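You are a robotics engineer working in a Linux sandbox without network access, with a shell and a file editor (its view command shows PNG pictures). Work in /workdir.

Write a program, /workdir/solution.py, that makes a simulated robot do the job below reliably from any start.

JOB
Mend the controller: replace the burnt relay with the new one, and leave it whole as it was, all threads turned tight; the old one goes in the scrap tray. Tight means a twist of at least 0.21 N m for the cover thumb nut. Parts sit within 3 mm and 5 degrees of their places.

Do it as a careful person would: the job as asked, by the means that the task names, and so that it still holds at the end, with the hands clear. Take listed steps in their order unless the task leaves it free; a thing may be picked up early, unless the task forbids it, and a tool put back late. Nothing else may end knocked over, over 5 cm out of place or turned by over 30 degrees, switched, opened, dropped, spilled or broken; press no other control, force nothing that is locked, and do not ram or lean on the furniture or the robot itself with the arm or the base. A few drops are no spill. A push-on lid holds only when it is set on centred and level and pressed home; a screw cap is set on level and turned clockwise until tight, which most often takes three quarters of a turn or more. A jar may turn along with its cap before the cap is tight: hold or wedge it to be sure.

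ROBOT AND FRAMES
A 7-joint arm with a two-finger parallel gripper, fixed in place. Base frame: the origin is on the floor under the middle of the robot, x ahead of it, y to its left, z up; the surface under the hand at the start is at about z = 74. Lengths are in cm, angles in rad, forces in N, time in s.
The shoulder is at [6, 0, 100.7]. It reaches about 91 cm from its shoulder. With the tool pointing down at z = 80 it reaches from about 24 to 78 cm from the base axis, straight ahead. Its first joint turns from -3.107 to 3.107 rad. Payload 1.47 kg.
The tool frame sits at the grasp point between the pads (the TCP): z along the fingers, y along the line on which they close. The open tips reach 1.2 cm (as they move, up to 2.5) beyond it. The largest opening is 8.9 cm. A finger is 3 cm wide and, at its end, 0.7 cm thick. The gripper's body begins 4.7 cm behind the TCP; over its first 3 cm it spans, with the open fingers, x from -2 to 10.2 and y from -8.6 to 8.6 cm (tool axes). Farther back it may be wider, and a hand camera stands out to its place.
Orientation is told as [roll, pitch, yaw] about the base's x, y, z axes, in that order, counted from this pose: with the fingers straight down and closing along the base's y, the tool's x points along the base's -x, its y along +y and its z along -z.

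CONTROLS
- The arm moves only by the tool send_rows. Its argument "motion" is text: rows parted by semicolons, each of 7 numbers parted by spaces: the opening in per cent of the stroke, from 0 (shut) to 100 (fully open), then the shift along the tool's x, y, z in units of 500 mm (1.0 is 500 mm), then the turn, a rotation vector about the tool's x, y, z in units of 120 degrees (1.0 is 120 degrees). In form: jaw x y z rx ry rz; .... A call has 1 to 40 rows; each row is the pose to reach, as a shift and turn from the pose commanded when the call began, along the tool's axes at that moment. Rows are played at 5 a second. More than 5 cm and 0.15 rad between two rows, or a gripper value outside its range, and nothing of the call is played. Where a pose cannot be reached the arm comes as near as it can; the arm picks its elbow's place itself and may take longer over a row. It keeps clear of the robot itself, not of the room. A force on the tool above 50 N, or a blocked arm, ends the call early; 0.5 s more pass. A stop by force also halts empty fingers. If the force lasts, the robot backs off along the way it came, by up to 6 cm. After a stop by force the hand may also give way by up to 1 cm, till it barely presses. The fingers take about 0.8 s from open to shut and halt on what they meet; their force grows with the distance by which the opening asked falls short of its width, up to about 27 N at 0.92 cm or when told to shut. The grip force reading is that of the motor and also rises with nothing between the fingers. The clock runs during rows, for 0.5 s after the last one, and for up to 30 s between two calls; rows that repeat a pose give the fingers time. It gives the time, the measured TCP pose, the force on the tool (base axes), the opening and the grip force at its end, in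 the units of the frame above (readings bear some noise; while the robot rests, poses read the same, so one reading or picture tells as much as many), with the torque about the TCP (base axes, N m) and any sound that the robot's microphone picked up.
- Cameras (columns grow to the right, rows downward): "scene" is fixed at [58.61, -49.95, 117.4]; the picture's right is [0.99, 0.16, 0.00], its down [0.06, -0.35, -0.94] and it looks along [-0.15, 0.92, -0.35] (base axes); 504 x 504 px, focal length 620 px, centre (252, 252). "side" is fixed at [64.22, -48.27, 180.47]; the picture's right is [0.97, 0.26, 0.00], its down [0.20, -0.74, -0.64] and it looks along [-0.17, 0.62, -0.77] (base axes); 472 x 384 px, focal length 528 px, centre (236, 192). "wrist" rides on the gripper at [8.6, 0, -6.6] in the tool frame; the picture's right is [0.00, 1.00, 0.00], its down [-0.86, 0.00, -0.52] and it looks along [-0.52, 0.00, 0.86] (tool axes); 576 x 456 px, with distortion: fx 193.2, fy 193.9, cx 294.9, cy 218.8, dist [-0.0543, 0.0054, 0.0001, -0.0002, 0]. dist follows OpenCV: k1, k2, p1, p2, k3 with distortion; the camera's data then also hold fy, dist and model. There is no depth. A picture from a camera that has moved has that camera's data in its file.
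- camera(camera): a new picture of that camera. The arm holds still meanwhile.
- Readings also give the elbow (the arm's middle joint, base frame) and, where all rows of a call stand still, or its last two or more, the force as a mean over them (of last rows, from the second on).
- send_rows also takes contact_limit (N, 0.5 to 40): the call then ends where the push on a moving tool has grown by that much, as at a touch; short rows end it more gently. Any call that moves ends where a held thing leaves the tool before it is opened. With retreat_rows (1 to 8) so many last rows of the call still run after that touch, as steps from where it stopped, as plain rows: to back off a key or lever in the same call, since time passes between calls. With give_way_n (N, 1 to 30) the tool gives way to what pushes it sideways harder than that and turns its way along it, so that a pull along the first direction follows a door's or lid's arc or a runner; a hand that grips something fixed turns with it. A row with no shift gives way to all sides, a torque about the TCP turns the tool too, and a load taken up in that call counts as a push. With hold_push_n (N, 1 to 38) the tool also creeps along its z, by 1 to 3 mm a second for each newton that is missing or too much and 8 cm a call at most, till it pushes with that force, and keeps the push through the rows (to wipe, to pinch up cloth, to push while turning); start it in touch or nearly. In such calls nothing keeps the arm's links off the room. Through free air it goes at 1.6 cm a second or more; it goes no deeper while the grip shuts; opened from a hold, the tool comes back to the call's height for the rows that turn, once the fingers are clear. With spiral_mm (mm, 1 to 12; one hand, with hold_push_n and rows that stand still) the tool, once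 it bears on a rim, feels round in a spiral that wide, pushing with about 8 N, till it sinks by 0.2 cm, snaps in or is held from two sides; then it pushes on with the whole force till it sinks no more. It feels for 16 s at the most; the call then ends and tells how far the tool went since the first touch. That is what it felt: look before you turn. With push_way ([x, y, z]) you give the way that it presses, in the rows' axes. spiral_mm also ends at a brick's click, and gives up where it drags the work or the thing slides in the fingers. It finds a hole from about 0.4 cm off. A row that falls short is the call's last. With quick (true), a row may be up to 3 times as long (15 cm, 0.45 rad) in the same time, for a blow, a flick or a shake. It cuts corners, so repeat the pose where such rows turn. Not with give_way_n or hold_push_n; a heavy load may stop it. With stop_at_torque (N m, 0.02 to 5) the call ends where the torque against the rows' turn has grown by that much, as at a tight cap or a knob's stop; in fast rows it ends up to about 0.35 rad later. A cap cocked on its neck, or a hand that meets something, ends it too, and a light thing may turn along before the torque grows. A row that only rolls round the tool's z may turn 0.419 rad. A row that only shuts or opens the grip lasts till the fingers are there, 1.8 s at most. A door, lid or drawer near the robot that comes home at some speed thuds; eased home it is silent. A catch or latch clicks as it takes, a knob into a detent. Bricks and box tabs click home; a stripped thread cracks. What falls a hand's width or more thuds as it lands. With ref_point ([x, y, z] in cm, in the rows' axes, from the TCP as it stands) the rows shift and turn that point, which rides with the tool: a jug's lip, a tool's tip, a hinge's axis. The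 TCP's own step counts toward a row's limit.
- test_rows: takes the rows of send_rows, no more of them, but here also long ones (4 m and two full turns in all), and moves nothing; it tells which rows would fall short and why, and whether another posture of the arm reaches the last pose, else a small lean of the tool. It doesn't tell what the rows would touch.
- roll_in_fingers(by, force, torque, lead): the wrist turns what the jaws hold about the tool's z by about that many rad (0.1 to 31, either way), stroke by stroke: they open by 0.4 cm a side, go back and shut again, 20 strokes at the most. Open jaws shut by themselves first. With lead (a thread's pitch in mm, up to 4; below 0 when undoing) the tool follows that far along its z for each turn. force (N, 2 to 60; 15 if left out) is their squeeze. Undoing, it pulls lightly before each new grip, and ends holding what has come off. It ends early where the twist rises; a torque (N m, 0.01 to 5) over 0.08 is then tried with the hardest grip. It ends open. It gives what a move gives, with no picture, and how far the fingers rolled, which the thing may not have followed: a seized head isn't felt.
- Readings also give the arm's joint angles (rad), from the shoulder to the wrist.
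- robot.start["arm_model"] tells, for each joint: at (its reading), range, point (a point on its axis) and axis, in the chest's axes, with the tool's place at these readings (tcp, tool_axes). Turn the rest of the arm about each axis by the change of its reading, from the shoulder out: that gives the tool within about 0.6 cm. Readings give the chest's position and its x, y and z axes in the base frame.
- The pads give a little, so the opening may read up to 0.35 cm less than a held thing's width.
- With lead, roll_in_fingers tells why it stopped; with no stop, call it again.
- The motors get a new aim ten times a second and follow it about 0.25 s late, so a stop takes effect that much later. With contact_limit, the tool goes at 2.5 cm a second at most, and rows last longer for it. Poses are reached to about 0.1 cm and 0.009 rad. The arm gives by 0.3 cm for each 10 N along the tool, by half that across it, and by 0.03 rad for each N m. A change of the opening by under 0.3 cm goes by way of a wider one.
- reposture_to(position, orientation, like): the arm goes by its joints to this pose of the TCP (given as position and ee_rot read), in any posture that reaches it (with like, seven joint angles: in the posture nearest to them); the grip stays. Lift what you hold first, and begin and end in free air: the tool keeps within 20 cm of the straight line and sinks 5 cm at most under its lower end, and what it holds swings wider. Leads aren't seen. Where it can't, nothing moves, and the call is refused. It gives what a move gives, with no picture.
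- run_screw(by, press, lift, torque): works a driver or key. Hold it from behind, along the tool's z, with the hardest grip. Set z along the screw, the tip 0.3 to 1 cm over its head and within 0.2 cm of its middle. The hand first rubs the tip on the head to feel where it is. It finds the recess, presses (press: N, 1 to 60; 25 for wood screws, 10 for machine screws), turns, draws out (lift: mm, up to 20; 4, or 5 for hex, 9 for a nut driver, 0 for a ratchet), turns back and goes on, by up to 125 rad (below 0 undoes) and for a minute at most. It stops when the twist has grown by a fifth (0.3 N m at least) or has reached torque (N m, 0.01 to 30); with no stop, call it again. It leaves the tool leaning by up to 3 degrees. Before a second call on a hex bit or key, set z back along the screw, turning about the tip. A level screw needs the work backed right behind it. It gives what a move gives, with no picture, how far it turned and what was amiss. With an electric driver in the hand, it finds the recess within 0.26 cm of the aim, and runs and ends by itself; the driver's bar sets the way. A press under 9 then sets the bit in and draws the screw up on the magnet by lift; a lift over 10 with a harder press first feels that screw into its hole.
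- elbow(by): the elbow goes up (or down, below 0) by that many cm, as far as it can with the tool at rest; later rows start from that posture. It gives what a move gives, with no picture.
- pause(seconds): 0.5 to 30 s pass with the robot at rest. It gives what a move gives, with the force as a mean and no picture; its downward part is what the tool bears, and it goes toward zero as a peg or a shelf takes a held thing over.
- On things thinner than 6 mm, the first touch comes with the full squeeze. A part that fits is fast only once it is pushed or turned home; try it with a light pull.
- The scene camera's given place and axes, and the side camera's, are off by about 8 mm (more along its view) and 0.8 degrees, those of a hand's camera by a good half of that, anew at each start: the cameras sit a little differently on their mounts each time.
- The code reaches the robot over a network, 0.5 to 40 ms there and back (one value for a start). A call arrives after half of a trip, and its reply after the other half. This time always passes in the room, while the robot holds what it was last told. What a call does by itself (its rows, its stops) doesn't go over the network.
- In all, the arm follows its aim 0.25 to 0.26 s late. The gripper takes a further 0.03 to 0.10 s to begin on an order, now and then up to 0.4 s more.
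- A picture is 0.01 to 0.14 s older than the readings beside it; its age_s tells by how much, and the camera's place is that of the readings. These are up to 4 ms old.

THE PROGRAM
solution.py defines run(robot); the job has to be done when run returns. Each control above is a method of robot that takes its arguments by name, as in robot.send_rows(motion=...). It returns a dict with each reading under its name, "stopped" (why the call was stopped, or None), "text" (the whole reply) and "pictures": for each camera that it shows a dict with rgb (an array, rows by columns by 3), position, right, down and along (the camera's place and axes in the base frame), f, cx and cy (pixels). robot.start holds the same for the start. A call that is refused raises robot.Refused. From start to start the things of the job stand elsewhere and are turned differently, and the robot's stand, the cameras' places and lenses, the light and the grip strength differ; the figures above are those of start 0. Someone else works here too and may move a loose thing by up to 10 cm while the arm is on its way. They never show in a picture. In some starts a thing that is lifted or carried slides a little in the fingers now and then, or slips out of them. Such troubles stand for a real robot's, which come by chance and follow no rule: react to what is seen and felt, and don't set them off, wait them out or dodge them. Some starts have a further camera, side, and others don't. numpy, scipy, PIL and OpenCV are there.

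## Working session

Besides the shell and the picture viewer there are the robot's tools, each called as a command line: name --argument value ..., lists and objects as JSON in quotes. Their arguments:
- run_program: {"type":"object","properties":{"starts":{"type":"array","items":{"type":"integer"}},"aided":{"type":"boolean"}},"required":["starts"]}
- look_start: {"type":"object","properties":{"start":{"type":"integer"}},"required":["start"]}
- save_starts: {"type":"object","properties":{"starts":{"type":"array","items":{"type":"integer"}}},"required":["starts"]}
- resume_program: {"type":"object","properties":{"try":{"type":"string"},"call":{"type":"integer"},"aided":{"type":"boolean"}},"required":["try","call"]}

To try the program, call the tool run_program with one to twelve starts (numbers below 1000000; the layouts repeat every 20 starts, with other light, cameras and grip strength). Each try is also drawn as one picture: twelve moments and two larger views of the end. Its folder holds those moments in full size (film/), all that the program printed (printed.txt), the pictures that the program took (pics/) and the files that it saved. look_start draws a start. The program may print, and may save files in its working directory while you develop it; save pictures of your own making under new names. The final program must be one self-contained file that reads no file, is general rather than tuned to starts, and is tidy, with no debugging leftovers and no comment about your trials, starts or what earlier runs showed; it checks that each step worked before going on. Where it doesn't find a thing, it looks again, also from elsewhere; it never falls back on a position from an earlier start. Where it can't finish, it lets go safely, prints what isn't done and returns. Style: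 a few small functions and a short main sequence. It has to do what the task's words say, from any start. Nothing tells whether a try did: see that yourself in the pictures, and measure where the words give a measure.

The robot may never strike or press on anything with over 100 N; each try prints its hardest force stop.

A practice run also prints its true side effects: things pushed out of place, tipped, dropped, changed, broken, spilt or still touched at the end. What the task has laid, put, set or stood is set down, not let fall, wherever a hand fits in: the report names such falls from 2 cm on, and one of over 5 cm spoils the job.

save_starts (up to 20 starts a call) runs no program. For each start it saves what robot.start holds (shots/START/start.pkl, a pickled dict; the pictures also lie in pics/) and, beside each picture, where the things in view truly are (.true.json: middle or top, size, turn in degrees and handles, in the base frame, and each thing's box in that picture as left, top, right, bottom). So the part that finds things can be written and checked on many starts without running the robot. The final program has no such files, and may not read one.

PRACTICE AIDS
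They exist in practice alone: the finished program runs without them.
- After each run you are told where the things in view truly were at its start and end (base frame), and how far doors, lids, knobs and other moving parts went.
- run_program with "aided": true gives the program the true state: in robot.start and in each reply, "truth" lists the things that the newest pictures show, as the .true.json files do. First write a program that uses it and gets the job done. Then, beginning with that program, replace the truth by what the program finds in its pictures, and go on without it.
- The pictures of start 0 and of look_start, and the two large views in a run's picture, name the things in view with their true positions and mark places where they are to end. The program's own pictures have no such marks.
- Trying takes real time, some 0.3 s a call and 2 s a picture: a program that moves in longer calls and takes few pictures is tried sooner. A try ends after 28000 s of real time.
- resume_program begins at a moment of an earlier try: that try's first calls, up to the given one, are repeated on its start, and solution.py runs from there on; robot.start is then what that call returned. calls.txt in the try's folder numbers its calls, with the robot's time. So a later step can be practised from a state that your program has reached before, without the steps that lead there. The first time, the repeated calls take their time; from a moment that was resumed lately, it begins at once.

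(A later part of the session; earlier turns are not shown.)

run_program --starts '[100,101,102,103,104,105,106,107,108,109,110,111]'

```text
start 100: the program ran to its end; ended at 850 s after 521 calls; force stops 0; side effects: none; picture: runs/027_start100/film.png
truly, at the start (base frame, cm): controller cover middle [44.3, 38.9, 82.7], turned -45.0 degrees; relay middle [68.5, 7.8, 76.5], turned 57.0 degrees; cover thumb nut middle [36.6, 46.5, 82.4], turned -45.0 degrees; cover thumb nut middle [51.9, 31.3, 82.4], turned -45.0 degrees; scrap tray top [66.2, 25.5, 74.4], turned -45.0 degrees; kiln controller middle [44.3, 38.9, 78.2], turned -45.0 degrees; spares holder middle [54.9, 16.3, 75.1], turned -45.0 degrees; scrap tray middle [66.2, 25.5, 75.5], turned -45.0 degrees; leaflet middle [56.8, 59.6, 87.3], turned -41.0 degrees
truly, at the end (base frame, cm): controller cover middle [44.3, 38.9, 82.7], turned -45.0 degrees; relay middle [44.2, 38.9, 77.8], turned 135.0 degrees; cover thumb nut middle [36.6, 46.5, 82.4], turned 10.0 degrees; cover thumb nut middle [51.9, 31.2, 82.4], turned -154.0 degrees; burnt relay middle [67.0, 25.5, 76.9], turned 0.0 degrees; scrap tray top [66.2, 25.5, 74.4], turned -45.0 degrees; kiln controller middle [44.3, 38.9, 78.2], turned -45.0 degrees; leaflet middle [56.8, 59.6, 87.3], turned -41.0 degrees; spares holder middle [54.9, 16.3, 75.1], turned -45.0 degrees; scrap tray middle [66.2, 25.5, 75.5], turned -45.0 degrees
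Trouble: the left thumb nut has slid in the fingers
The controller is mended.

start 101: the program ran to its end; ended at 894 s after 538 calls; force stops 0; side effects: none; picture: runs/027_start101/film.png
truly, at the start (base frame, cm): controller cover middle [40.7, 35.4, 82.7], turned -45.0 degrees; relay middle [60.5, 4.7, 76.5], turned -7.0 degrees; cover thumb nut middle [33.1, 43.0, 82.4], turned -45.0 degrees; cover thumb nut middle [48.4, 27.7, 82.4], turned -45.0 degrees; scrap tray top [62.6, 21.9, 74.4], turned -45.0 degrees; spares holder middle [51.3, 12.7, 75.1], turned -45.0 degrees; scrap tray middle [62.6, 21.9, 75.5], turned -45.0 degrees; kiln controller middle [40.7, 35.4, 78.2], turned -45.0 degrees
truly, at the end (base frame, cm): controller cover middle [40.7, 35.4, 82.7], turned -45.0 degrees; relay middle [40.7, 35.3, 77.8], turned -45.0 degrees; cover thumb nut middle [33.1, 43.0, 82.4], turned 4.0 degrees; cover thumb nut middle [48.3, 27.7, 82.4], turned -99.0 degrees; burnt relay middle [62.7, 21.9, 76.9], turned 0.0 degrees; scrap tray top [62.7, 21.9, 74.4], turned -45.0 degrees; kiln controller middle [40.7, 35.4, 78.2], turned -45.0 degrees; leaflet middle [62.7, 47.9, 87.3], turned -41.0 degrees; spares holder middle [51.3, 12.7, 75.1], turned -45.0 degrees; scrap tray middle [62.7, 21.9, 75.5], turned -45.0 degrees
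Trouble: the right thumb nut has slid in the fingers
The controller is mended.

start 102: the program ran to its end; ended at 780 s after 468 calls; force stops 0; side effects: none; picture: runs/027_start102/film.png
truly, at the start (base frame, cm): controller cover middle [37.2, 38.9, 82.7], turned -45.0 degrees; relay middle [36.6, 18.9, 76.5], turned 129.0 degrees; cover thumb nut middle [29.6, 46.5, 82.4], turned -45.0 degrees; cover thumb nut middle [44.8, 31.3, 82.4], turned -45.0 degrees; scrap tray top [59.1, 25.5, 74.4], turned -45.0 degrees; kiln controller middle [37.2, 38.9, 78.2], turned -45.0 degrees; leaflet middle [45.7, 65.8, 87.3], turned -41.0 degrees
truly, at the end (base frame, cm): controller cover middle [37.1, 38.8, 82.7], turned -45.0 degrees; relay middle [37.1, 38.9, 77.8], turned 135.0 degrees; cover thumb nut middle [29.5, 46.5, 82.4], turned -18.0 degrees; cover thumb nut middle [44.8, 31.2, 82.4], turned 43.0 degrees; burnt relay middle [59.2, 25.5, 76.9], turned 0.0 degrees; scrap tray top [59.1, 25.5, 74.4], turned -45.0 degrees; kiln controller middle [37.2, 38.8, 78.2], turned -45.0 degrees; leaflet middle [45.7, 65.8, 87.3], turned -41.0 degrees; spares holder middle [47.8, 16.3, 75.1], turned -45.0 degrees; scrap tray middle [59.1, 25.5, 75.5], turned -45.0 degrees
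The controller is mended.

start 103: the program ran to its end; ended at 934 s after 565 calls; force stops 0; side effects: none; picture: runs/027_start103/film.png
truly, at the start (base frame, cm): controller cover middle [37.2, 38.9, 82.7], turned -45.0 degrees; relay middle [46.8, 8.6, 76.5], turned 54.0 degrees; cover thumb nut middle [29.6, 46.5, 82.4], turned -45.0 degrees; cover thumb nut middle [44.8, 31.3, 82.4], turned -45.0 degrees; scrap tray top [59.1, 25.5, 74.4], turned -45.0 degrees; kiln controller middle [37.2, 38.9, 78.2], turned -45.0 degrees; leaflet middle [48.9, 59.1, 87.3], turned -53.0 degrees; spares holder middle [47.8, 16.3, 75.1], turned -45.0 degrees; scrap tray middle [59.1, 25.5, 75.5], turned -45.0 degrees
truly, at the end (base frame, cm): controller cover middle [37.1, 38.9, 82.7], turned -45.0 degrees; relay middle [37.1, 38.9, 77.8], turned 135.0 degrees; cover thumb nut middle [29.5, 46.5, 82.4], turned -159.0 degrees; cover thumb nut middle [44.8, 31.3, 82.4], turned -115.0 degrees; burnt relay middle [59.1, 25.4, 76.9], turned 0.0 degrees; scrap tray top [59.1, 25.5, 74.4], turned -45.0 degrees; kiln controller middle [37.2, 38.9, 78.2], turned -45.0 degrees; leaflet middle [48.9, 59.1, 87.3], turned -53.0 degrees; spares holder middle [47.8, 16.3, 75.1], turned -45.0 degrees; scrap tray middle [59.1, 25.5, 75.5], turned -45.0 degrees
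Trouble: the right thumb nut has slid in the fingers
Trouble: it slipped out of the fingers
Trouble: it slipped out of the fingers
The controller is mended.

start 104: the program ran to its end; ended at 821 s after 485 calls; force stops 0; side effects: none; picture: runs/027_start104/film.png
truly, at the start (base frame, cm): controller cover middle [40.7, 42.4, 82.7], turned -45.0 degrees; relay middle [41.7, 19.7, 76.5], turned 162.0 degrees; cover thumb nut middle [33.1, 50.1, 82.4], turned -45.0 degrees; cover thumb nut middle [48.4, 34.8, 82.4], turned -45.0 degrees; scrap tray top [62.6, 29.0, 74.4], turned -45.0 degrees; spares holder middle [51.3, 19.8, 75.1], turned -45.0 degrees; kiln controller middle [40.7, 42.4, 78.2], turned -45.0 degrees; scrap tray middle [62.6, 29.0, 75.5], turned -45.0 degrees
truly, at the end (base frame, cm): controller cover middle [40.7, 42.4, 82.7], turned -45.0 degrees; relay middle [40.7, 42.4, 77.8], turned 135.0 degrees; cover thumb nut middle [33.1, 50.1, 82.4], turned -133.0 degrees; cover thumb nut middle [48.4, 34.8, 82.4], turned -124.0 degrees; burnt relay middle [62.7, 28.9, 76.9], turned 0.0 degrees; scrap tray top [62.7, 29.0, 74.4], turned -45.0 degrees; kiln controller middle [40.7, 42.4, 78.2], turned -45.0 degrees; leaflet middle [66.2, 58.1, 87.3], turned -47.0 degrees; spares holder middle [51.3, 19.8, 75.1], turned -45.0 degrees; scrap tray middle [62.7, 29.0, 75.5], turned -45.0 degrees
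The controller is mended.

start 105: the program ran to its end; ended at 815 s after 499 calls; force stops 0; side effects: none; picture: runs/027_start105/film.png
truly, at the start (base frame, cm): controller cover middle [37.2, 38.9, 82.7], turned -45.0 degrees; relay middle [56.3, 8.5, 76.5], turned -8.0 degrees; cover thumb nut middle [29.6, 46.5, 82.4], turned -45.0 degrees; cover thumb nut middle [44.8, 31.3, 82.4], turned -45.0 degrees; scrap tray top [59.1, 25.5, 74.4], turned -45.0 degrees; kiln controller middle [37.2, 38.9, 78.2], turned -45.0 degrees; leaflet middle [60.0, 48.3, 87.3], turned -46.0 degrees
truly, at the end (base frame, cm): controller cover middle [37.1, 38.9, 82.7], turned -45.0 degrees; relay middle [37.1, 38.9, 77.8], turned -45.0 degrees; cover thumb nut middle [29.5, 46.4, 82.4], turned -28.0 degrees; cover thumb nut middle [44.8, 31.2, 82.4], turned 17.0 degrees; burnt relay middle [59.1, 25.4, 76.9], turned 0.0 degrees; scrap tray top [59.1, 25.5, 74.4], turned -45.0 degrees; kiln controller middle [37.2, 38.8, 78.2], turned -45.0 degrees; leaflet middle [60.0, 48.3, 87.3], turned -46.0 degrees; spares holder middle [47.8, 16.3, 75.1], turned -45.0 degrees; scrap tray middle [59.1, 25.5, 75.5], turned -45.0 degrees
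The controller is mended.

start 106: the program ran to its end; ended at 838 s after 519 calls; force stops 0; side effects: none; picture: runs/027_start106/film.png
truly, at the start (base frame, cm): controller cover middle [44.3, 46.0, 82.7], turned -45.0 degrees; relay middle [64.2, 21.2, 76.5], turned -70.0 degrees; cover thumb nut middle [36.6, 53.6, 82.4], turned -45.0 degrees; cover thumb nut middle [51.9, 38.3, 82.4], turned -45.0 degrees; scrap tray top [66.2, 32.5, 74.4], turned -45.0 degrees; kiln controller middle [44.3, 46.0, 78.2], turned -45.0 degrees; spares holder middle [54.9, 23.3, 75.1], turned -45.0 degrees; scrap tray middle [66.2, 32.5, 75.5], turned -45.0 degrees; leaflet middle [56.3, 68.5, 87.3], turned -57.0 degrees
truly, at the end (base frame, cm): controller cover middle [44.2, 46.0, 82.7], turned -45.0 degrees; relay middle [44.3, 45.9, 77.8], turned -45.0 degrees; cover thumb nut middle [36.6, 53.6, 82.4], turned -153.0 degrees; cover thumb nut middle [51.9, 38.3, 82.4], turned -157.0 degrees; burnt relay middle [66.3, 32.5, 76.9], turned 0.0 degrees; scrap tray top [66.2, 32.5, 74.4], turned -45.0 degrees; kiln controller middle [44.3, 45.9, 78.2], turned -45.0 degrees; leaflet middle [56.3, 68.5, 87.3], turned -57.0 degrees; spares holder middle [54.9, 23.3, 75.1], turned -45.0 degrees; scrap tray middle [66.2, 32.5, 75.5], turned -45.0 degrees
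The controller is mended.

start 107: the program ran to its end; ended at 1007 s after 572 calls; force stops 0; side effects: kc case was pushed out of place; picture: runs/027_start107/film.png
truly, at the start (base frame, cm): controller cover middle [40.7, 35.4, 82.7], turned -45.0 degrees; relay middle [36.2, 20.2, 76.5], turned 132.0 degrees; cover thumb nut middle [33.1, 43.0, 82.4], turned -45.0 degrees; cover thumb nut middle [48.4, 27.7, 82.4], turned -45.0 degrees; scrap tray top [62.6, 21.9, 74.4], turned -45.0 degrees; spares holder middle [51.3, 12.7, 75.1], turned -45.0 degrees; kiln controller middle [40.7, 35.4, 78.2], turned -45.0 degrees; scrap tray middle [62.6, 21.9, 75.5], turned -45.0 degrees
truly, at the end (base frame, cm): keeper bar middle [8.5, 48.6, 74.4], turned -45.0 degrees; controller cover middle [19.6, 56.7, 75.3], turned -45.0 degrees; relay middle [29.2, 32.5, 77.8], turned -47.0 degrees; relay middle [37.9, 31.0, 77.7], turned 133.0 degrees; relay middle [37.7, 23.4, 77.8], turned -47.0 degrees; cover thumb nut middle [19.2, 29.3, 74.7], turned 19.0 degrees; cover thumb nut middle [24.4, 23.7, 74.7], turned 45.0 degrees; burnt relay middle [62.7, 22.0, 76.9], turned -90.0 degrees; scrap tray top [62.7, 21.9, 74.4], turned -45.0 degrees; kiln controller middle [33.4, 28.0, 78.2], turned -47.0 degrees; spares holder middle [51.3, 12.7, 75.1], turned -45.0 degrees; scrap tray middle [62.7, 21.9, 75.5], turned -45.0 degrees; leaflet middle [48.3, 61.3, 87.3], turned -40.0 degrees
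Trouble: it slipped out of the fingers
Trouble: it slipped out of the fingers
Trouble: it slipped out of the fingers
Trouble: it slipped out of the fingers
Trouble: it slipped out of the fingers
Trouble: it slipped out of the fingers
Trouble: it slipped out of the fingers
Trouble: it slipped out of the fingers
Trouble: it slipped out of the fingers
Trouble: it slipped out of the fingers
Trouble: it slipped out of the fingers
Trouble: it slipped out of the fingers
Trouble: it slipped out of the fingers
Trouble: it slipped out of the fingers
Not done: plug in the new relay; put the keeper bar back; put the cover back; screw on the right nut; screw on the left nut

start 108: the program ran to its end; ended at 899 s after 494 calls; force stops 0; side effects: none; picture: runs/027_start108/film.png
truly, at the start (base frame, cm): controller cover middle [47.8, 28.3, 82.7], turned -45.0 degrees; relay middle [41.0, 14.0, 76.5], turned -137.0 degrees; cover thumb nut middle [40.2, 35.9, 82.4], turned -45.0 degrees; cover thumb nut middle [55.4, 20.6, 82.4], turned -45.0 degrees; scrap tray top [69.7, 14.8, 74.4], turned -45.0 degrees; kiln controller middle [47.8, 28.3, 78.2], turned -45.0 degrees; leaflet middle [62.3, 51.2, 87.3], turned -47.0 degrees; spares holder middle [58.4, 5.7, 75.1], turned -45.0 degrees; scrap tray middle [69.7, 14.8, 75.5], turned -45.0 degrees
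truly, at the end (base frame, cm): controller cover middle [47.8, 28.3, 82.7], turned -45.0 degrees; relay middle [47.8, 28.2, 77.8], turned 135.0 degrees; cover thumb nut middle [40.2, 35.9, 82.4], turned -13.0 degrees; cover thumb nut middle [55.4, 20.6, 82.4], turned -49.0 degrees; burnt relay middle [69.7, 14.9, 76.9], turned -135.0 degrees; scrap tray top [69.7, 14.8, 74.4], turned -45.0 degrees; kiln controller middle [47.8, 28.3, 78.2], turned -45.0 degrees; leaflet middle [62.3, 51.2, 87.3], turned -47.0 degrees; spares holder middle [58.4, 5.7, 75.1], turned -45.0 degrees; scrap tray middle [69.7, 14.8, 75.5], turned -45.0 degrees
The controller is mended.

start 109: the program ran to its end; ended at 864 s after 518 calls; force stops 0; side effects: none; picture: runs/027_start109/film.png
truly, at the start (base frame, cm): controller cover middle [37.2, 31.8, 82.7], turned -45.0 degrees; relay middle [32.3, 15.4, 76.5], turned 47.0 degrees; cover thumb nut middle [29.6, 39.5, 82.4], turned -45.0 degrees; cover thumb nut middle [44.8, 24.2, 82.4], turned -45.0 degrees; scrap tray top [59.1, 18.4, 74.4], turned -45.0 degrees; kiln controller middle [37.2, 31.8, 78.2], turned -45.0 degrees
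truly, at the end (base frame, cm): controller cover middle [37.1, 31.8, 82.7], turned -44.0 degrees; relay middle [37.1, 31.8, 77.8], turned -45.0 degrees; cover thumb nut middle [29.5, 39.4, 82.4], turned 53.0 degrees; cover thumb nut middle [44.8, 24.2, 82.4], turned -149.0 degrees; burnt relay middle [59.2, 18.3, 76.9], turned -90.0 degrees; scrap tray top [59.1, 18.4, 74.4], turned -45.0 degrees; kiln controller middle [37.1, 31.8, 78.2], turned -45.0 degrees; leaflet middle [53.0, 48.8, 87.3], turned -44.0 degrees; spares holder middle [47.8, 9.2, 75.1], turned -45.0 degrees; scrap tray middle [59.1, 18.4, 75.5], turned -45.0 degrees
Trouble: it slipped out of the fingers
The controller is mended.

start 110: the program ran to its end; ended at 856 s after 518 calls; force stops 0; side effects: none; picture: runs/027_start110/film.png
truly, at the start (base frame, cm): controller cover middle [37.2, 38.9, 82.7], turned -45.0 degrees; relay middle [62.6, 13.5, 76.5], turned -92.0 degrees; cover thumb nut middle [29.6, 46.5, 82.4], turned -45.0 degrees; cover thumb nut middle [44.8, 31.3, 82.4], turned -45.0 degrees; scrap tray top [59.1, 25.5, 74.4], turned -45.0 degrees; kiln controller middle [37.2, 38.9, 78.2], turned -45.0 degrees; spares holder middle [47.8, 16.3, 75.1], turned -45.0 degrees; scrap tray middle [59.1, 25.5, 75.5], turned -45.0 degrees; leaflet middle [52.2, 59.1, 87.3], turned -50.0 degrees
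truly, at the end (base frame, cm): controller cover middle [37.1, 38.8, 82.7], turned -44.0 degrees; relay middle [37.1, 38.9, 77.8], turned -45.0 degrees; cover thumb nut middle [29.4, 46.5, 82.4], turned -118.0 degrees; cover thumb nut middle [44.7, 31.2, 82.4], turned 8.0 degrees; burnt relay middle [59.0, 25.4, 76.9], turned 0.0 degrees; scrap tray top [59.1, 25.5, 74.4], turned -45.0 degrees; kiln controller middle [37.1, 38.9, 78.2], turned -45.0 degrees; leaflet middle [52.2, 59.1, 87.3], turned -50.0 degrees; spares holder middle [47.8, 16.3, 75.1], turned -45.0 degrees; scrap tray middle [59.1, 25.5, 75.5], turned -45.0 degrees
The controller is mended.

start 111: the program ran to its end; ended at 938 s after 553 calls; force stops 0; side effects: none; picture: runs/027_start111/film.png
truly, at the start (base frame, cm): controller cover middle [43.8, 1.2, 82.7], turned -90.0 degrees; relay middle [30.1, -30.6, 76.5], turned 180.0 degrees; cover thumb nut middle [43.8, 12.0, 82.4], turned -90.0 degrees; cover thumb nut middle [43.8, -9.6, 82.4], turned -90.0 degrees; scrap tray top [46.7, -21.9, 74.4], turned -110.0 degrees; scrap tray middle [46.7, -21.9, 75.5], turned -110.0 degrees; spares holder middle [35.3, -22.3, 75.1], turned -90.0 degrees; kiln controller middle [43.8, 1.2, 78.2], turned -90.0 degrees; leaflet middle [68.6, 8.9, 87.3], turned -98.0 degrees
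truly, at the end (base frame, cm): controller cover middle [43.7, 1.2, 82.7], turned -90.0 degrees; relay middle [43.8, 1.2, 77.8], turned 90.0 degrees; cover thumb nut middle [43.8, 12.0, 82.4], turned 51.0 degrees; cover thumb nut middle [43.8, -9.6, 82.4], turned 20.0 degrees; burnt relay middle [46.6, -21.8, 76.9], turned 160.0 degrees; scrap tray top [46.7, -21.9, 74.4], turned -110.0 degrees; kiln controller middle [43.8, 1.2, 78.2], turned -90.0 degrees; leaflet middle [68.6, 8.9, 87.3], turned -98.0 degrees; scrap tray middle [46.7, -21.9, 75.5], turned -110.0 degrees; spares holder middle [35.3, -22.3, 75.1], turned -90.0 degrees
Trouble: it slipped out of the fingers
Trouble: it slipped out of the fingers
Trouble: the keeper bar has moved
The controller is mended.
```

View /workdir/runs/027_start107/film.png

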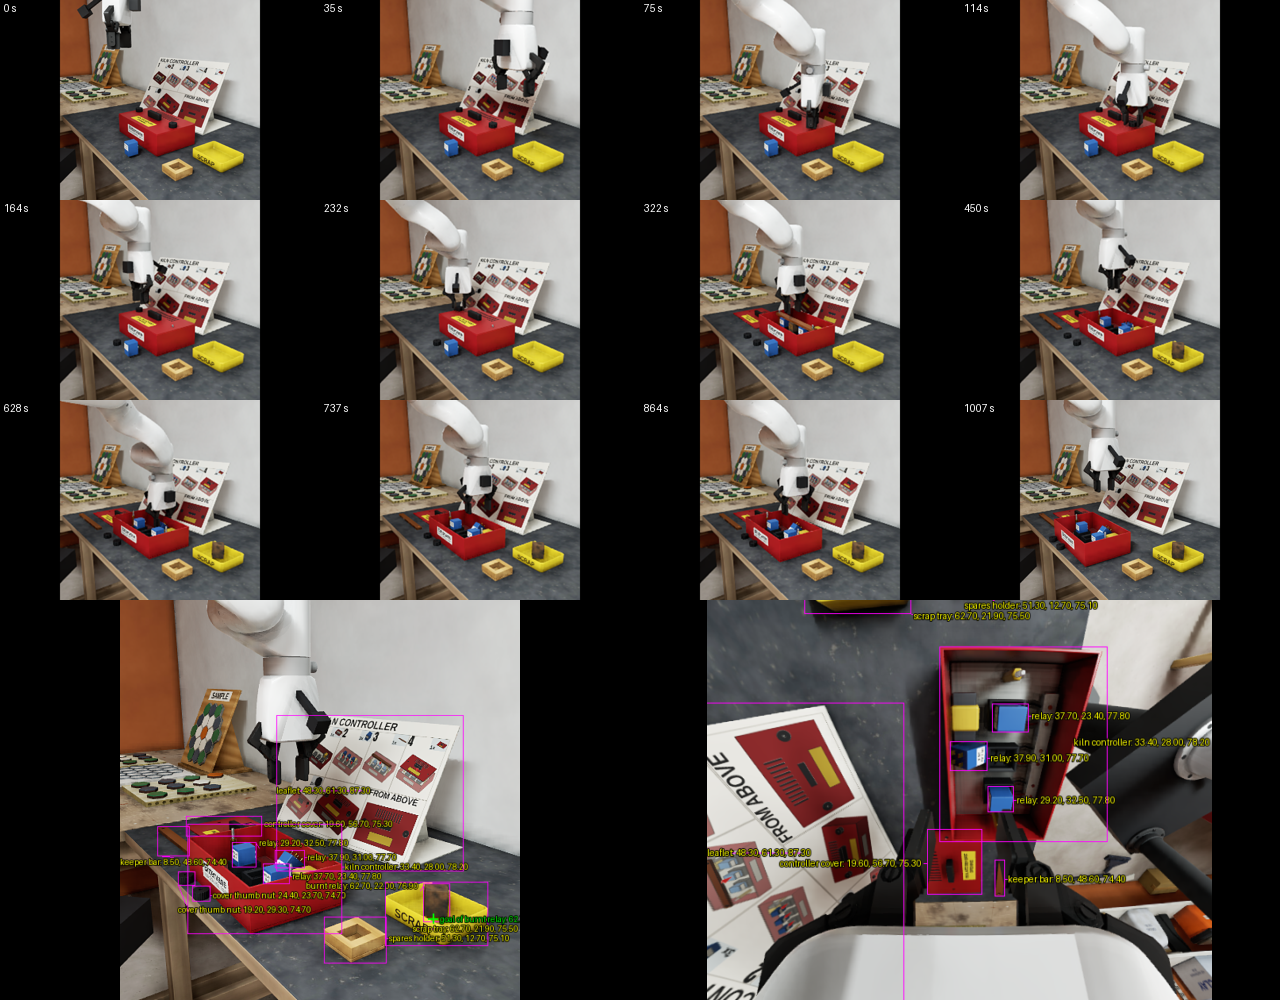

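```bash
cd /workdir/runs/027_start107; cmp /workdir/solution.py /workdir/dev/main.py && echo same; ls; ls pics | wc -l; ls film; wc calls.txt; sed -n 255,360p calls.txt | cut -c1-260
```

```text
same
calls.txt
film
film.png
pics
printed.txt
solution.py
202
00_0s.png
01_35s.png
02_75s.png
03_114s.png
04_164s.png
05_232s.png
06_322s.png
07_450s.png
08_628s.png
09_737s.png
10_864s.png
11_1007s.png
  572  2288 12028 calls.txt
255 411.0 s test_rows
256 413.2 s send_rows
257 413.2 s camera
258 414.8 s send_rows
259 414.8 s camera
260 415.9 s elbow
261 418.1 s send_rows
262 418.1 s camera
263 421.5 s send_rows
264 421.5 s camera
265 422.0 s test_rows
266 425.4 s send_rows
267 425.4 s camera
268 426.9 s send_rows
269 427.0 s camera
270 428.7 s test_rows
271 429.8 s send_rows
272 433.6 s send_rows
273 434.8 s send_rows
274 435.9 s send_rows
275 437.0 s send_rows
276 437.1 s camera
277 438.4 s send_rows
278 440.6 s send_rows
279 440.6 s test_rows
280 442.5 s send_rows
281 444.9 s send_rows
282 446.0 s send_rows
283 448.1 s send_rows
284 449.3 s send_rows
285 450.4 s send_rows
286 451.2 s elbow
287 455.8 s send_rows
288 457.3 s send_rows
289 457.3 s camera
290 460.7 s send_rows
291 460.7 s camera
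292 464.1 s send_rows
293 464.1 s camera
294 467.5 s send_rows
295 467.5 s camera
296 474.0 s send_rows
297 474.1 s camera
298 477.4 s send_rows
299 477.4 s camera
300 481.1 s test_rows
301 484.5 s send_rows
302 485.6 s send_rows
303 488.6 s send_rows
304 489.7 s send_rows
305 495.5 s send_rows
306 497.6 s send_rows
307 499.1 s send_rows
308 501.3 s send_rows
309 502.4 s send_rows
310 503.9 s send_rows
311 504.8 s elbow
312 506.1 s send_rows
313 506.1 s camera
314 509.5 s send_rows
315 509.6 s camera
316 512.9 s send_rows
317 513.0 s camera
318 516.3 s send_rows
319 516.4 s camera
320 520.2 s test_rows
321 523.5 s send_rows
322 524.7 s send_rows
323 525.8 s send_rows
324 526.9 s send_rows
325 528.1 s send_rows
326 531.3 s send_rows
327 537.0 s send_rows
328 539.1 s send_rows
329 540.9 s send_rows
330 543.0 s send_rows
331 544.1 s send_rows
332 545.7 s send_rows
333 546.5 s elbow
334 547.9 s send_rows
335 547.9 s camera
336 551.3 s send_rows
337 551.3 s camera
338 554.7 s send_rows
339 554.7 s camera
340 558.0 s send_rows
341 558.1 s camera
342 561.8 s test_rows
343 565.1 s send_rows
344 566.2 s send_rows
345 569.6 s send_rows
346 570.7 s send_rows
347 571.8 s send_rows
348 573.0 s send_rows
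349 574.1 s send_rows
350 579.8 s send_rows
351 582.0 s send_rows
352 583.6 s send_rows
353 585.8 s send_rows
354 586.9 s send_rows
355 588.4 s send_rows
356 589.3 s elbow
357 590.6 s send_rows
358 590.6 s camera
359 594.0 s send_rows
360 594.0 s camera
```

```bash
cd /workdir/runs/027_start107; ls pics | grep png | tr '\n' ' '; echo; cat pics/$(ls pics | grep json | sed -n 50p); echo; sed -n 360,572p calls.txt | awk '{printf "%s:%s:%s ", $1,$2,substr($4,1,4)}'; cat /workdir/dev/show.py | head -40
```

```text
000_scene.png 000_side.png 000_wrist.png 003_scene.png 005_wrist.png 008_wrist.png 010_wrist.png 013_wrist.png 015_wrist.png 019_wrist.png 023_wrist.png 025_wrist.png 028_wrist.png 031_wrist.png 034_wrist.png 102_wrist.png 116_wrist.png 119_wrist.png 122_wrist.png 178_wrist.png 188_wrist.png 192_wrist.png 194_wrist.png 208_wrist.png 217_wrist.png 220_wrist.png 222_wrist.png 233_wrist.png 236_wrist.png 248_wrist.png 251_wrist.png 254_wrist.png 257_wrist.png 259_wrist.png 262_wrist.png 264_wrist.png 280_wrist.png 281_wrist.png 284_wrist.png 293_wrist.png 296_wrist.png 298_wrist.png 301_wrist.png 303_wrist.png 306_wrist.png 309_wrist.png 316_wrist.png 330_wrist.png 332_wrist.png 334_wrist.png 336_wrist.png 338_wrist.png 341_wrist.png 356_wrist.png 358_wrist.png 360_wrist.png 362_wrist.png 379_wrist.png 381_wrist.png 383_wrist.png 385_wrist.png 403_wrist.png 406_wrist.png 408_wrist.png 410_wrist.png 434_wrist.png 436_wrist.png 438_wrist.png 440_wrist.png 456_wrist.png 458_wrist.png 460_wrist.png 462_wrist.png 476_wrist.png 478_wrist.png 480_wrist.png 482_wrist.png 499_wrist.png 501_wrist.png 503_wrist.png 505_wrist.png 525_wrist.png 527_wrist.png 529_wrist.png 531_wrist.png 545_wrist.png 547_wrist.png 550_wrist.png 552_wrist.png 569_wrist.png 571_wrist.png 573_wrist.png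 575_wrist.png 588_wrist.png 590_wrist.png 593_wrist.png 595_wrist.png 609_wrist.png 611_wrist.png 613_wrist.png 615_wrist.png 
{"position": [37.88, 38.37, 93.47], "right": [0.711, 0.7031, -0.0035], "down": [0.604, -0.6082, 0.5152], "along": [0.3602, -0.3684, -0.8571], "f": 193.2, "cx": 294.9, "cy": 218.8, "fy": 193.9, "dist": [-0.0543, 0.0054, 0.0001, -0.0002, 0], "model": "radial", "age_s": 0.089}
360:594.0:came 361:597.4:send 362:597.4:came 363:600.8:send 364:600.8:came 365:604.5:test 366:607.8:send 367:608.9:send 368:610.1:send 369:611.2:send 370:612.3:send 371:615.6:send 372:616.8:send 373:617.9:send 374:619.0:send 375:620.1:send 376:621.3:send 377:622.4:send 378:628.1:send 379:630.3:send 380:631.9:send 381:634.0:send 382:635.2:send 383:636.3:send 384:637.8:send 385:639.1:elbo 386:640.5:send 387:640.5:came 388:643.9:send 389:643.9:came 390:647.2:send 391:647.3:came 392:650.6:send 393:650.7:came 394:654.5:test 395:657.8:send 396:661.0:send 397:662.2:send 398:663.3:send 399:669.0:send 400:671.2:send 401:672.8:send 402:675.0:send 403:676.1:send 404:677.2:send 405:678.8:send 406:679.6:elbo 407:680.9:send 408:681.0:came 409:684.3:send 410:684.3:came 411:687.8:send 412:687.8:came 413:691.2:send 414:691.2:came 415:695.1:test 416:698.4:send 417:699.5:send 418:702.9:send 419:708.6:send 420:710.7:send 421:712.4:send 422:714.5:send 423:715.7:send 424:717.2:send 425:718.0:elbo 426:719.4:send 427:719.4:came 428:722.8:send 429:722.8:came 430:726.2:send 431:726.2:came 432:729.6:send 433:729.6:came 434:733.3:test 435:736.7:send 436:737.8:send 437:738.9:send 438:742.2:send 439:743.3:send 440:744.5:send 441:750.2:send 442:752.3:send 443:754.0:send 444:756.1:send 445:757.2:send 446:758.8:send 447:759.6:elbo 448:760.9:send 449:761.0:came 450:764.3:send 451:764.4:came 452:767.7:send 453:767.8:came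 454:771.1:send 455:771.2:came 456:775.1:test 457:778.4:send 458:779.5:send 459:780.7:send 460:781.8:send 461:782.9:send 462:784.2:send 463:785.3:send 464:788.6:send 465:789.7:send 466:795.4:send 467:797.6:send 468:799.2:send 469:801.3:send 470:802.4:send 471:804.0:send 472:804.8:elbo 473:806.1:send 474:806.2:came 475:809.5:send 476:809.5:came 477:812.9:send 478:813.0:came 479:816.3:send 480:816.4:came 481:820.0:test 482:823.4:send 483:826.6:send 484:832.3:send 485:834.5:send 486:836.3:send 487:838.5:send 488:839.6:send 489:840.7:send 490:842.3:send 491:843.1:elbo 492:844.4:send 493:844.5:came 494:847.8:send 495:847.8:came 496:848.9:elbo 497:852.3:send 498:852.3:came 499:855.7:send 500:855.7:came 501:859.3:test 502:862.6:send 503:863.8:send 504:864.9:send 505:866.0:send 506:869.2:send 507:870.4:send 508:876.1:send 509:878.2:send 510:880.1:send 511:882.2:send 512:883.3:send 513:884.9:send 514:885.7:elbo 515:887.0:send 516:887.0:came 517:890.4:send 518:890.4:came 519:893.8:send 520:893.8:came 521:897.2:send 522:897.2:came 523:900.8:test 524:904.1:send 525:907.3:send 526:913.1:send 527:915.2:send 528:917.1:send 529:919.3:send 530:920.4:send 531:921.9:send 532:922.8:elbo 533:924.1:send 534:924.1:came 535:927.5:send 536:927.5:came 537:928.7:elbo 538:932.1:send 539:932.1:came 540:935.5:send 541:935.5:came 542:939.3:test 543:942.6:send 544:945.9:send 545:951.7:send 546:953.8:send 547:955.9:send 548:958.0:send 549:959.2:send 550:960.7:send 551:961.5:elbo 552:966.1:send 553:967.6:send 554:967.6:came 555:971.0:send 556:971.0:came 557:974.4:send 558:974.5:came 559:977.8:send 560:977.9:came 561:982.3:test 562:985.7:send 563:986.8:send 564:987.9:send 565:991.2:send 566:992.3:send 567:998.0:send 568:1000.2:send 569:1002.0:send 570:1004.2:send 571:1005.3:send 572:1007.0:send import sys
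from u2 import *
def view(e): return View(e,e['w'],*e['calibration'])
def pics(specs,cols=4,scale=.8,gamma=.8):
    ims=[];lab=[]
    for run,idx in specs:
        L=load(run)
        for i in idx: ims.append(255*(L[i]['rgb']/255)**gamma); lab.append(f"{run[4:]} {i} {L[i]['tag'][-32:]}")
    sheet(ims,cols,scale,labels=lab)
PARTS={p.name:p for p in (COVER,HOLDER,BAR,RELAY,BURNT,TRAY,*NUTS.values())}
def mock(e):
    b=Bench.__new__(Bench); b.case,b.slot,b.failed,b.fitted=e['case'],e['slot'],[],set(); b.where={PARTS[k]:T for k,T in e['where'].items()}; b.where.setdefault(HOLDER,b.at(23.5,-8.5)); return b
def crop(v,part,T,c,r=90,sc=2):
    u=v.pixels(np.array([c],float),np.eye(4))[0].clip(0,[575,455]).astype(int)*sc; r*=sc
    v2=View.__new__(View); v2.__dict__.update(v.__dict__); v2.rgb=255*(v.rgb.clip(0)/255)**.65
    return np.pad(draw(v2,part,T,sc=sc),((r,r),(r,r),(0,0)))[u[1]:u[1]+2*r,u[0]:u[0]+2*r]
```

```bash
cd /workdir/runs/027_start107; cat > /workdir/dev/cs.py <<'EOF'
import sys, cv2, numpy as np
run, cols, scale = sys.argv[1], int(sys.argv[2]), float(sys.argv[3])
ims=[]
for n in sys.argv[4:]:
    im=cv2.imread(f'/workdir/runs/{run}/pics/{int(n):03d}_wrist.png'); im=np.uint8(255*(im/255)**.8)
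    im=cv2.resize(im,None,fx=scale,fy=scale,interpolation=cv2.INTER_AREA if scale<1 else cv2.INTER_CUBIC); cv2.putText(im,n,(5,20),0,.7,(0,255,0),2); ims.append(im)
while len(ims)%cols: ims.append(0*ims[0])
cv2.imwrite('/workdir/dev/cs.png',np.vstack([np.hstack(ims[i:i+cols]) for i in range(0,len(ims),cols)]))
EOF
python /workdir/dev/cs.py 027_start107 4 .75 301 306 309 316 330 332 334 336 338 341 356 358 360 362 383 385; for n in 301 303 306 309 316 330 332 334 336 338 341 356 358 360 362; do echo $n $(cut -c1-40 pics/${n}_wrist.json); done
```

```text
301 {"position": [36.61, 39.83, 97.63], "rig
303 {"position": [42.88, 37.31, 97.45], "rig
306 {"position": [33.68, 12.77, 92.78], "rig
309 {"position": [41.95, 13.63, 92.56], "rig
316 {"position": [42.18, 13.7, 85.72], "righ
330 {"position": [36.5, 39.57, 97.49], "righ
332 {"position": [42.98, 37.41, 97.63], "rig
334 {"position": [37.88, 38.37, 93.47], "rig
336 {"position": [44.11, 38.92, 93.66], "rig
338 {"position": [40.7, 39.86, 93.66], "righ
341 {"position": [46.18, 39.68, 93.63], "rig
356 {"position": [36.58, 39.48, 97.52], "rig
358 {"position": [43.0, 37.53, 97.66], "righ
360 {"position": [40.37, 39.86, 93.48], "rig
362 {"position": [44.89, 38.43, 93.64], "rig
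```

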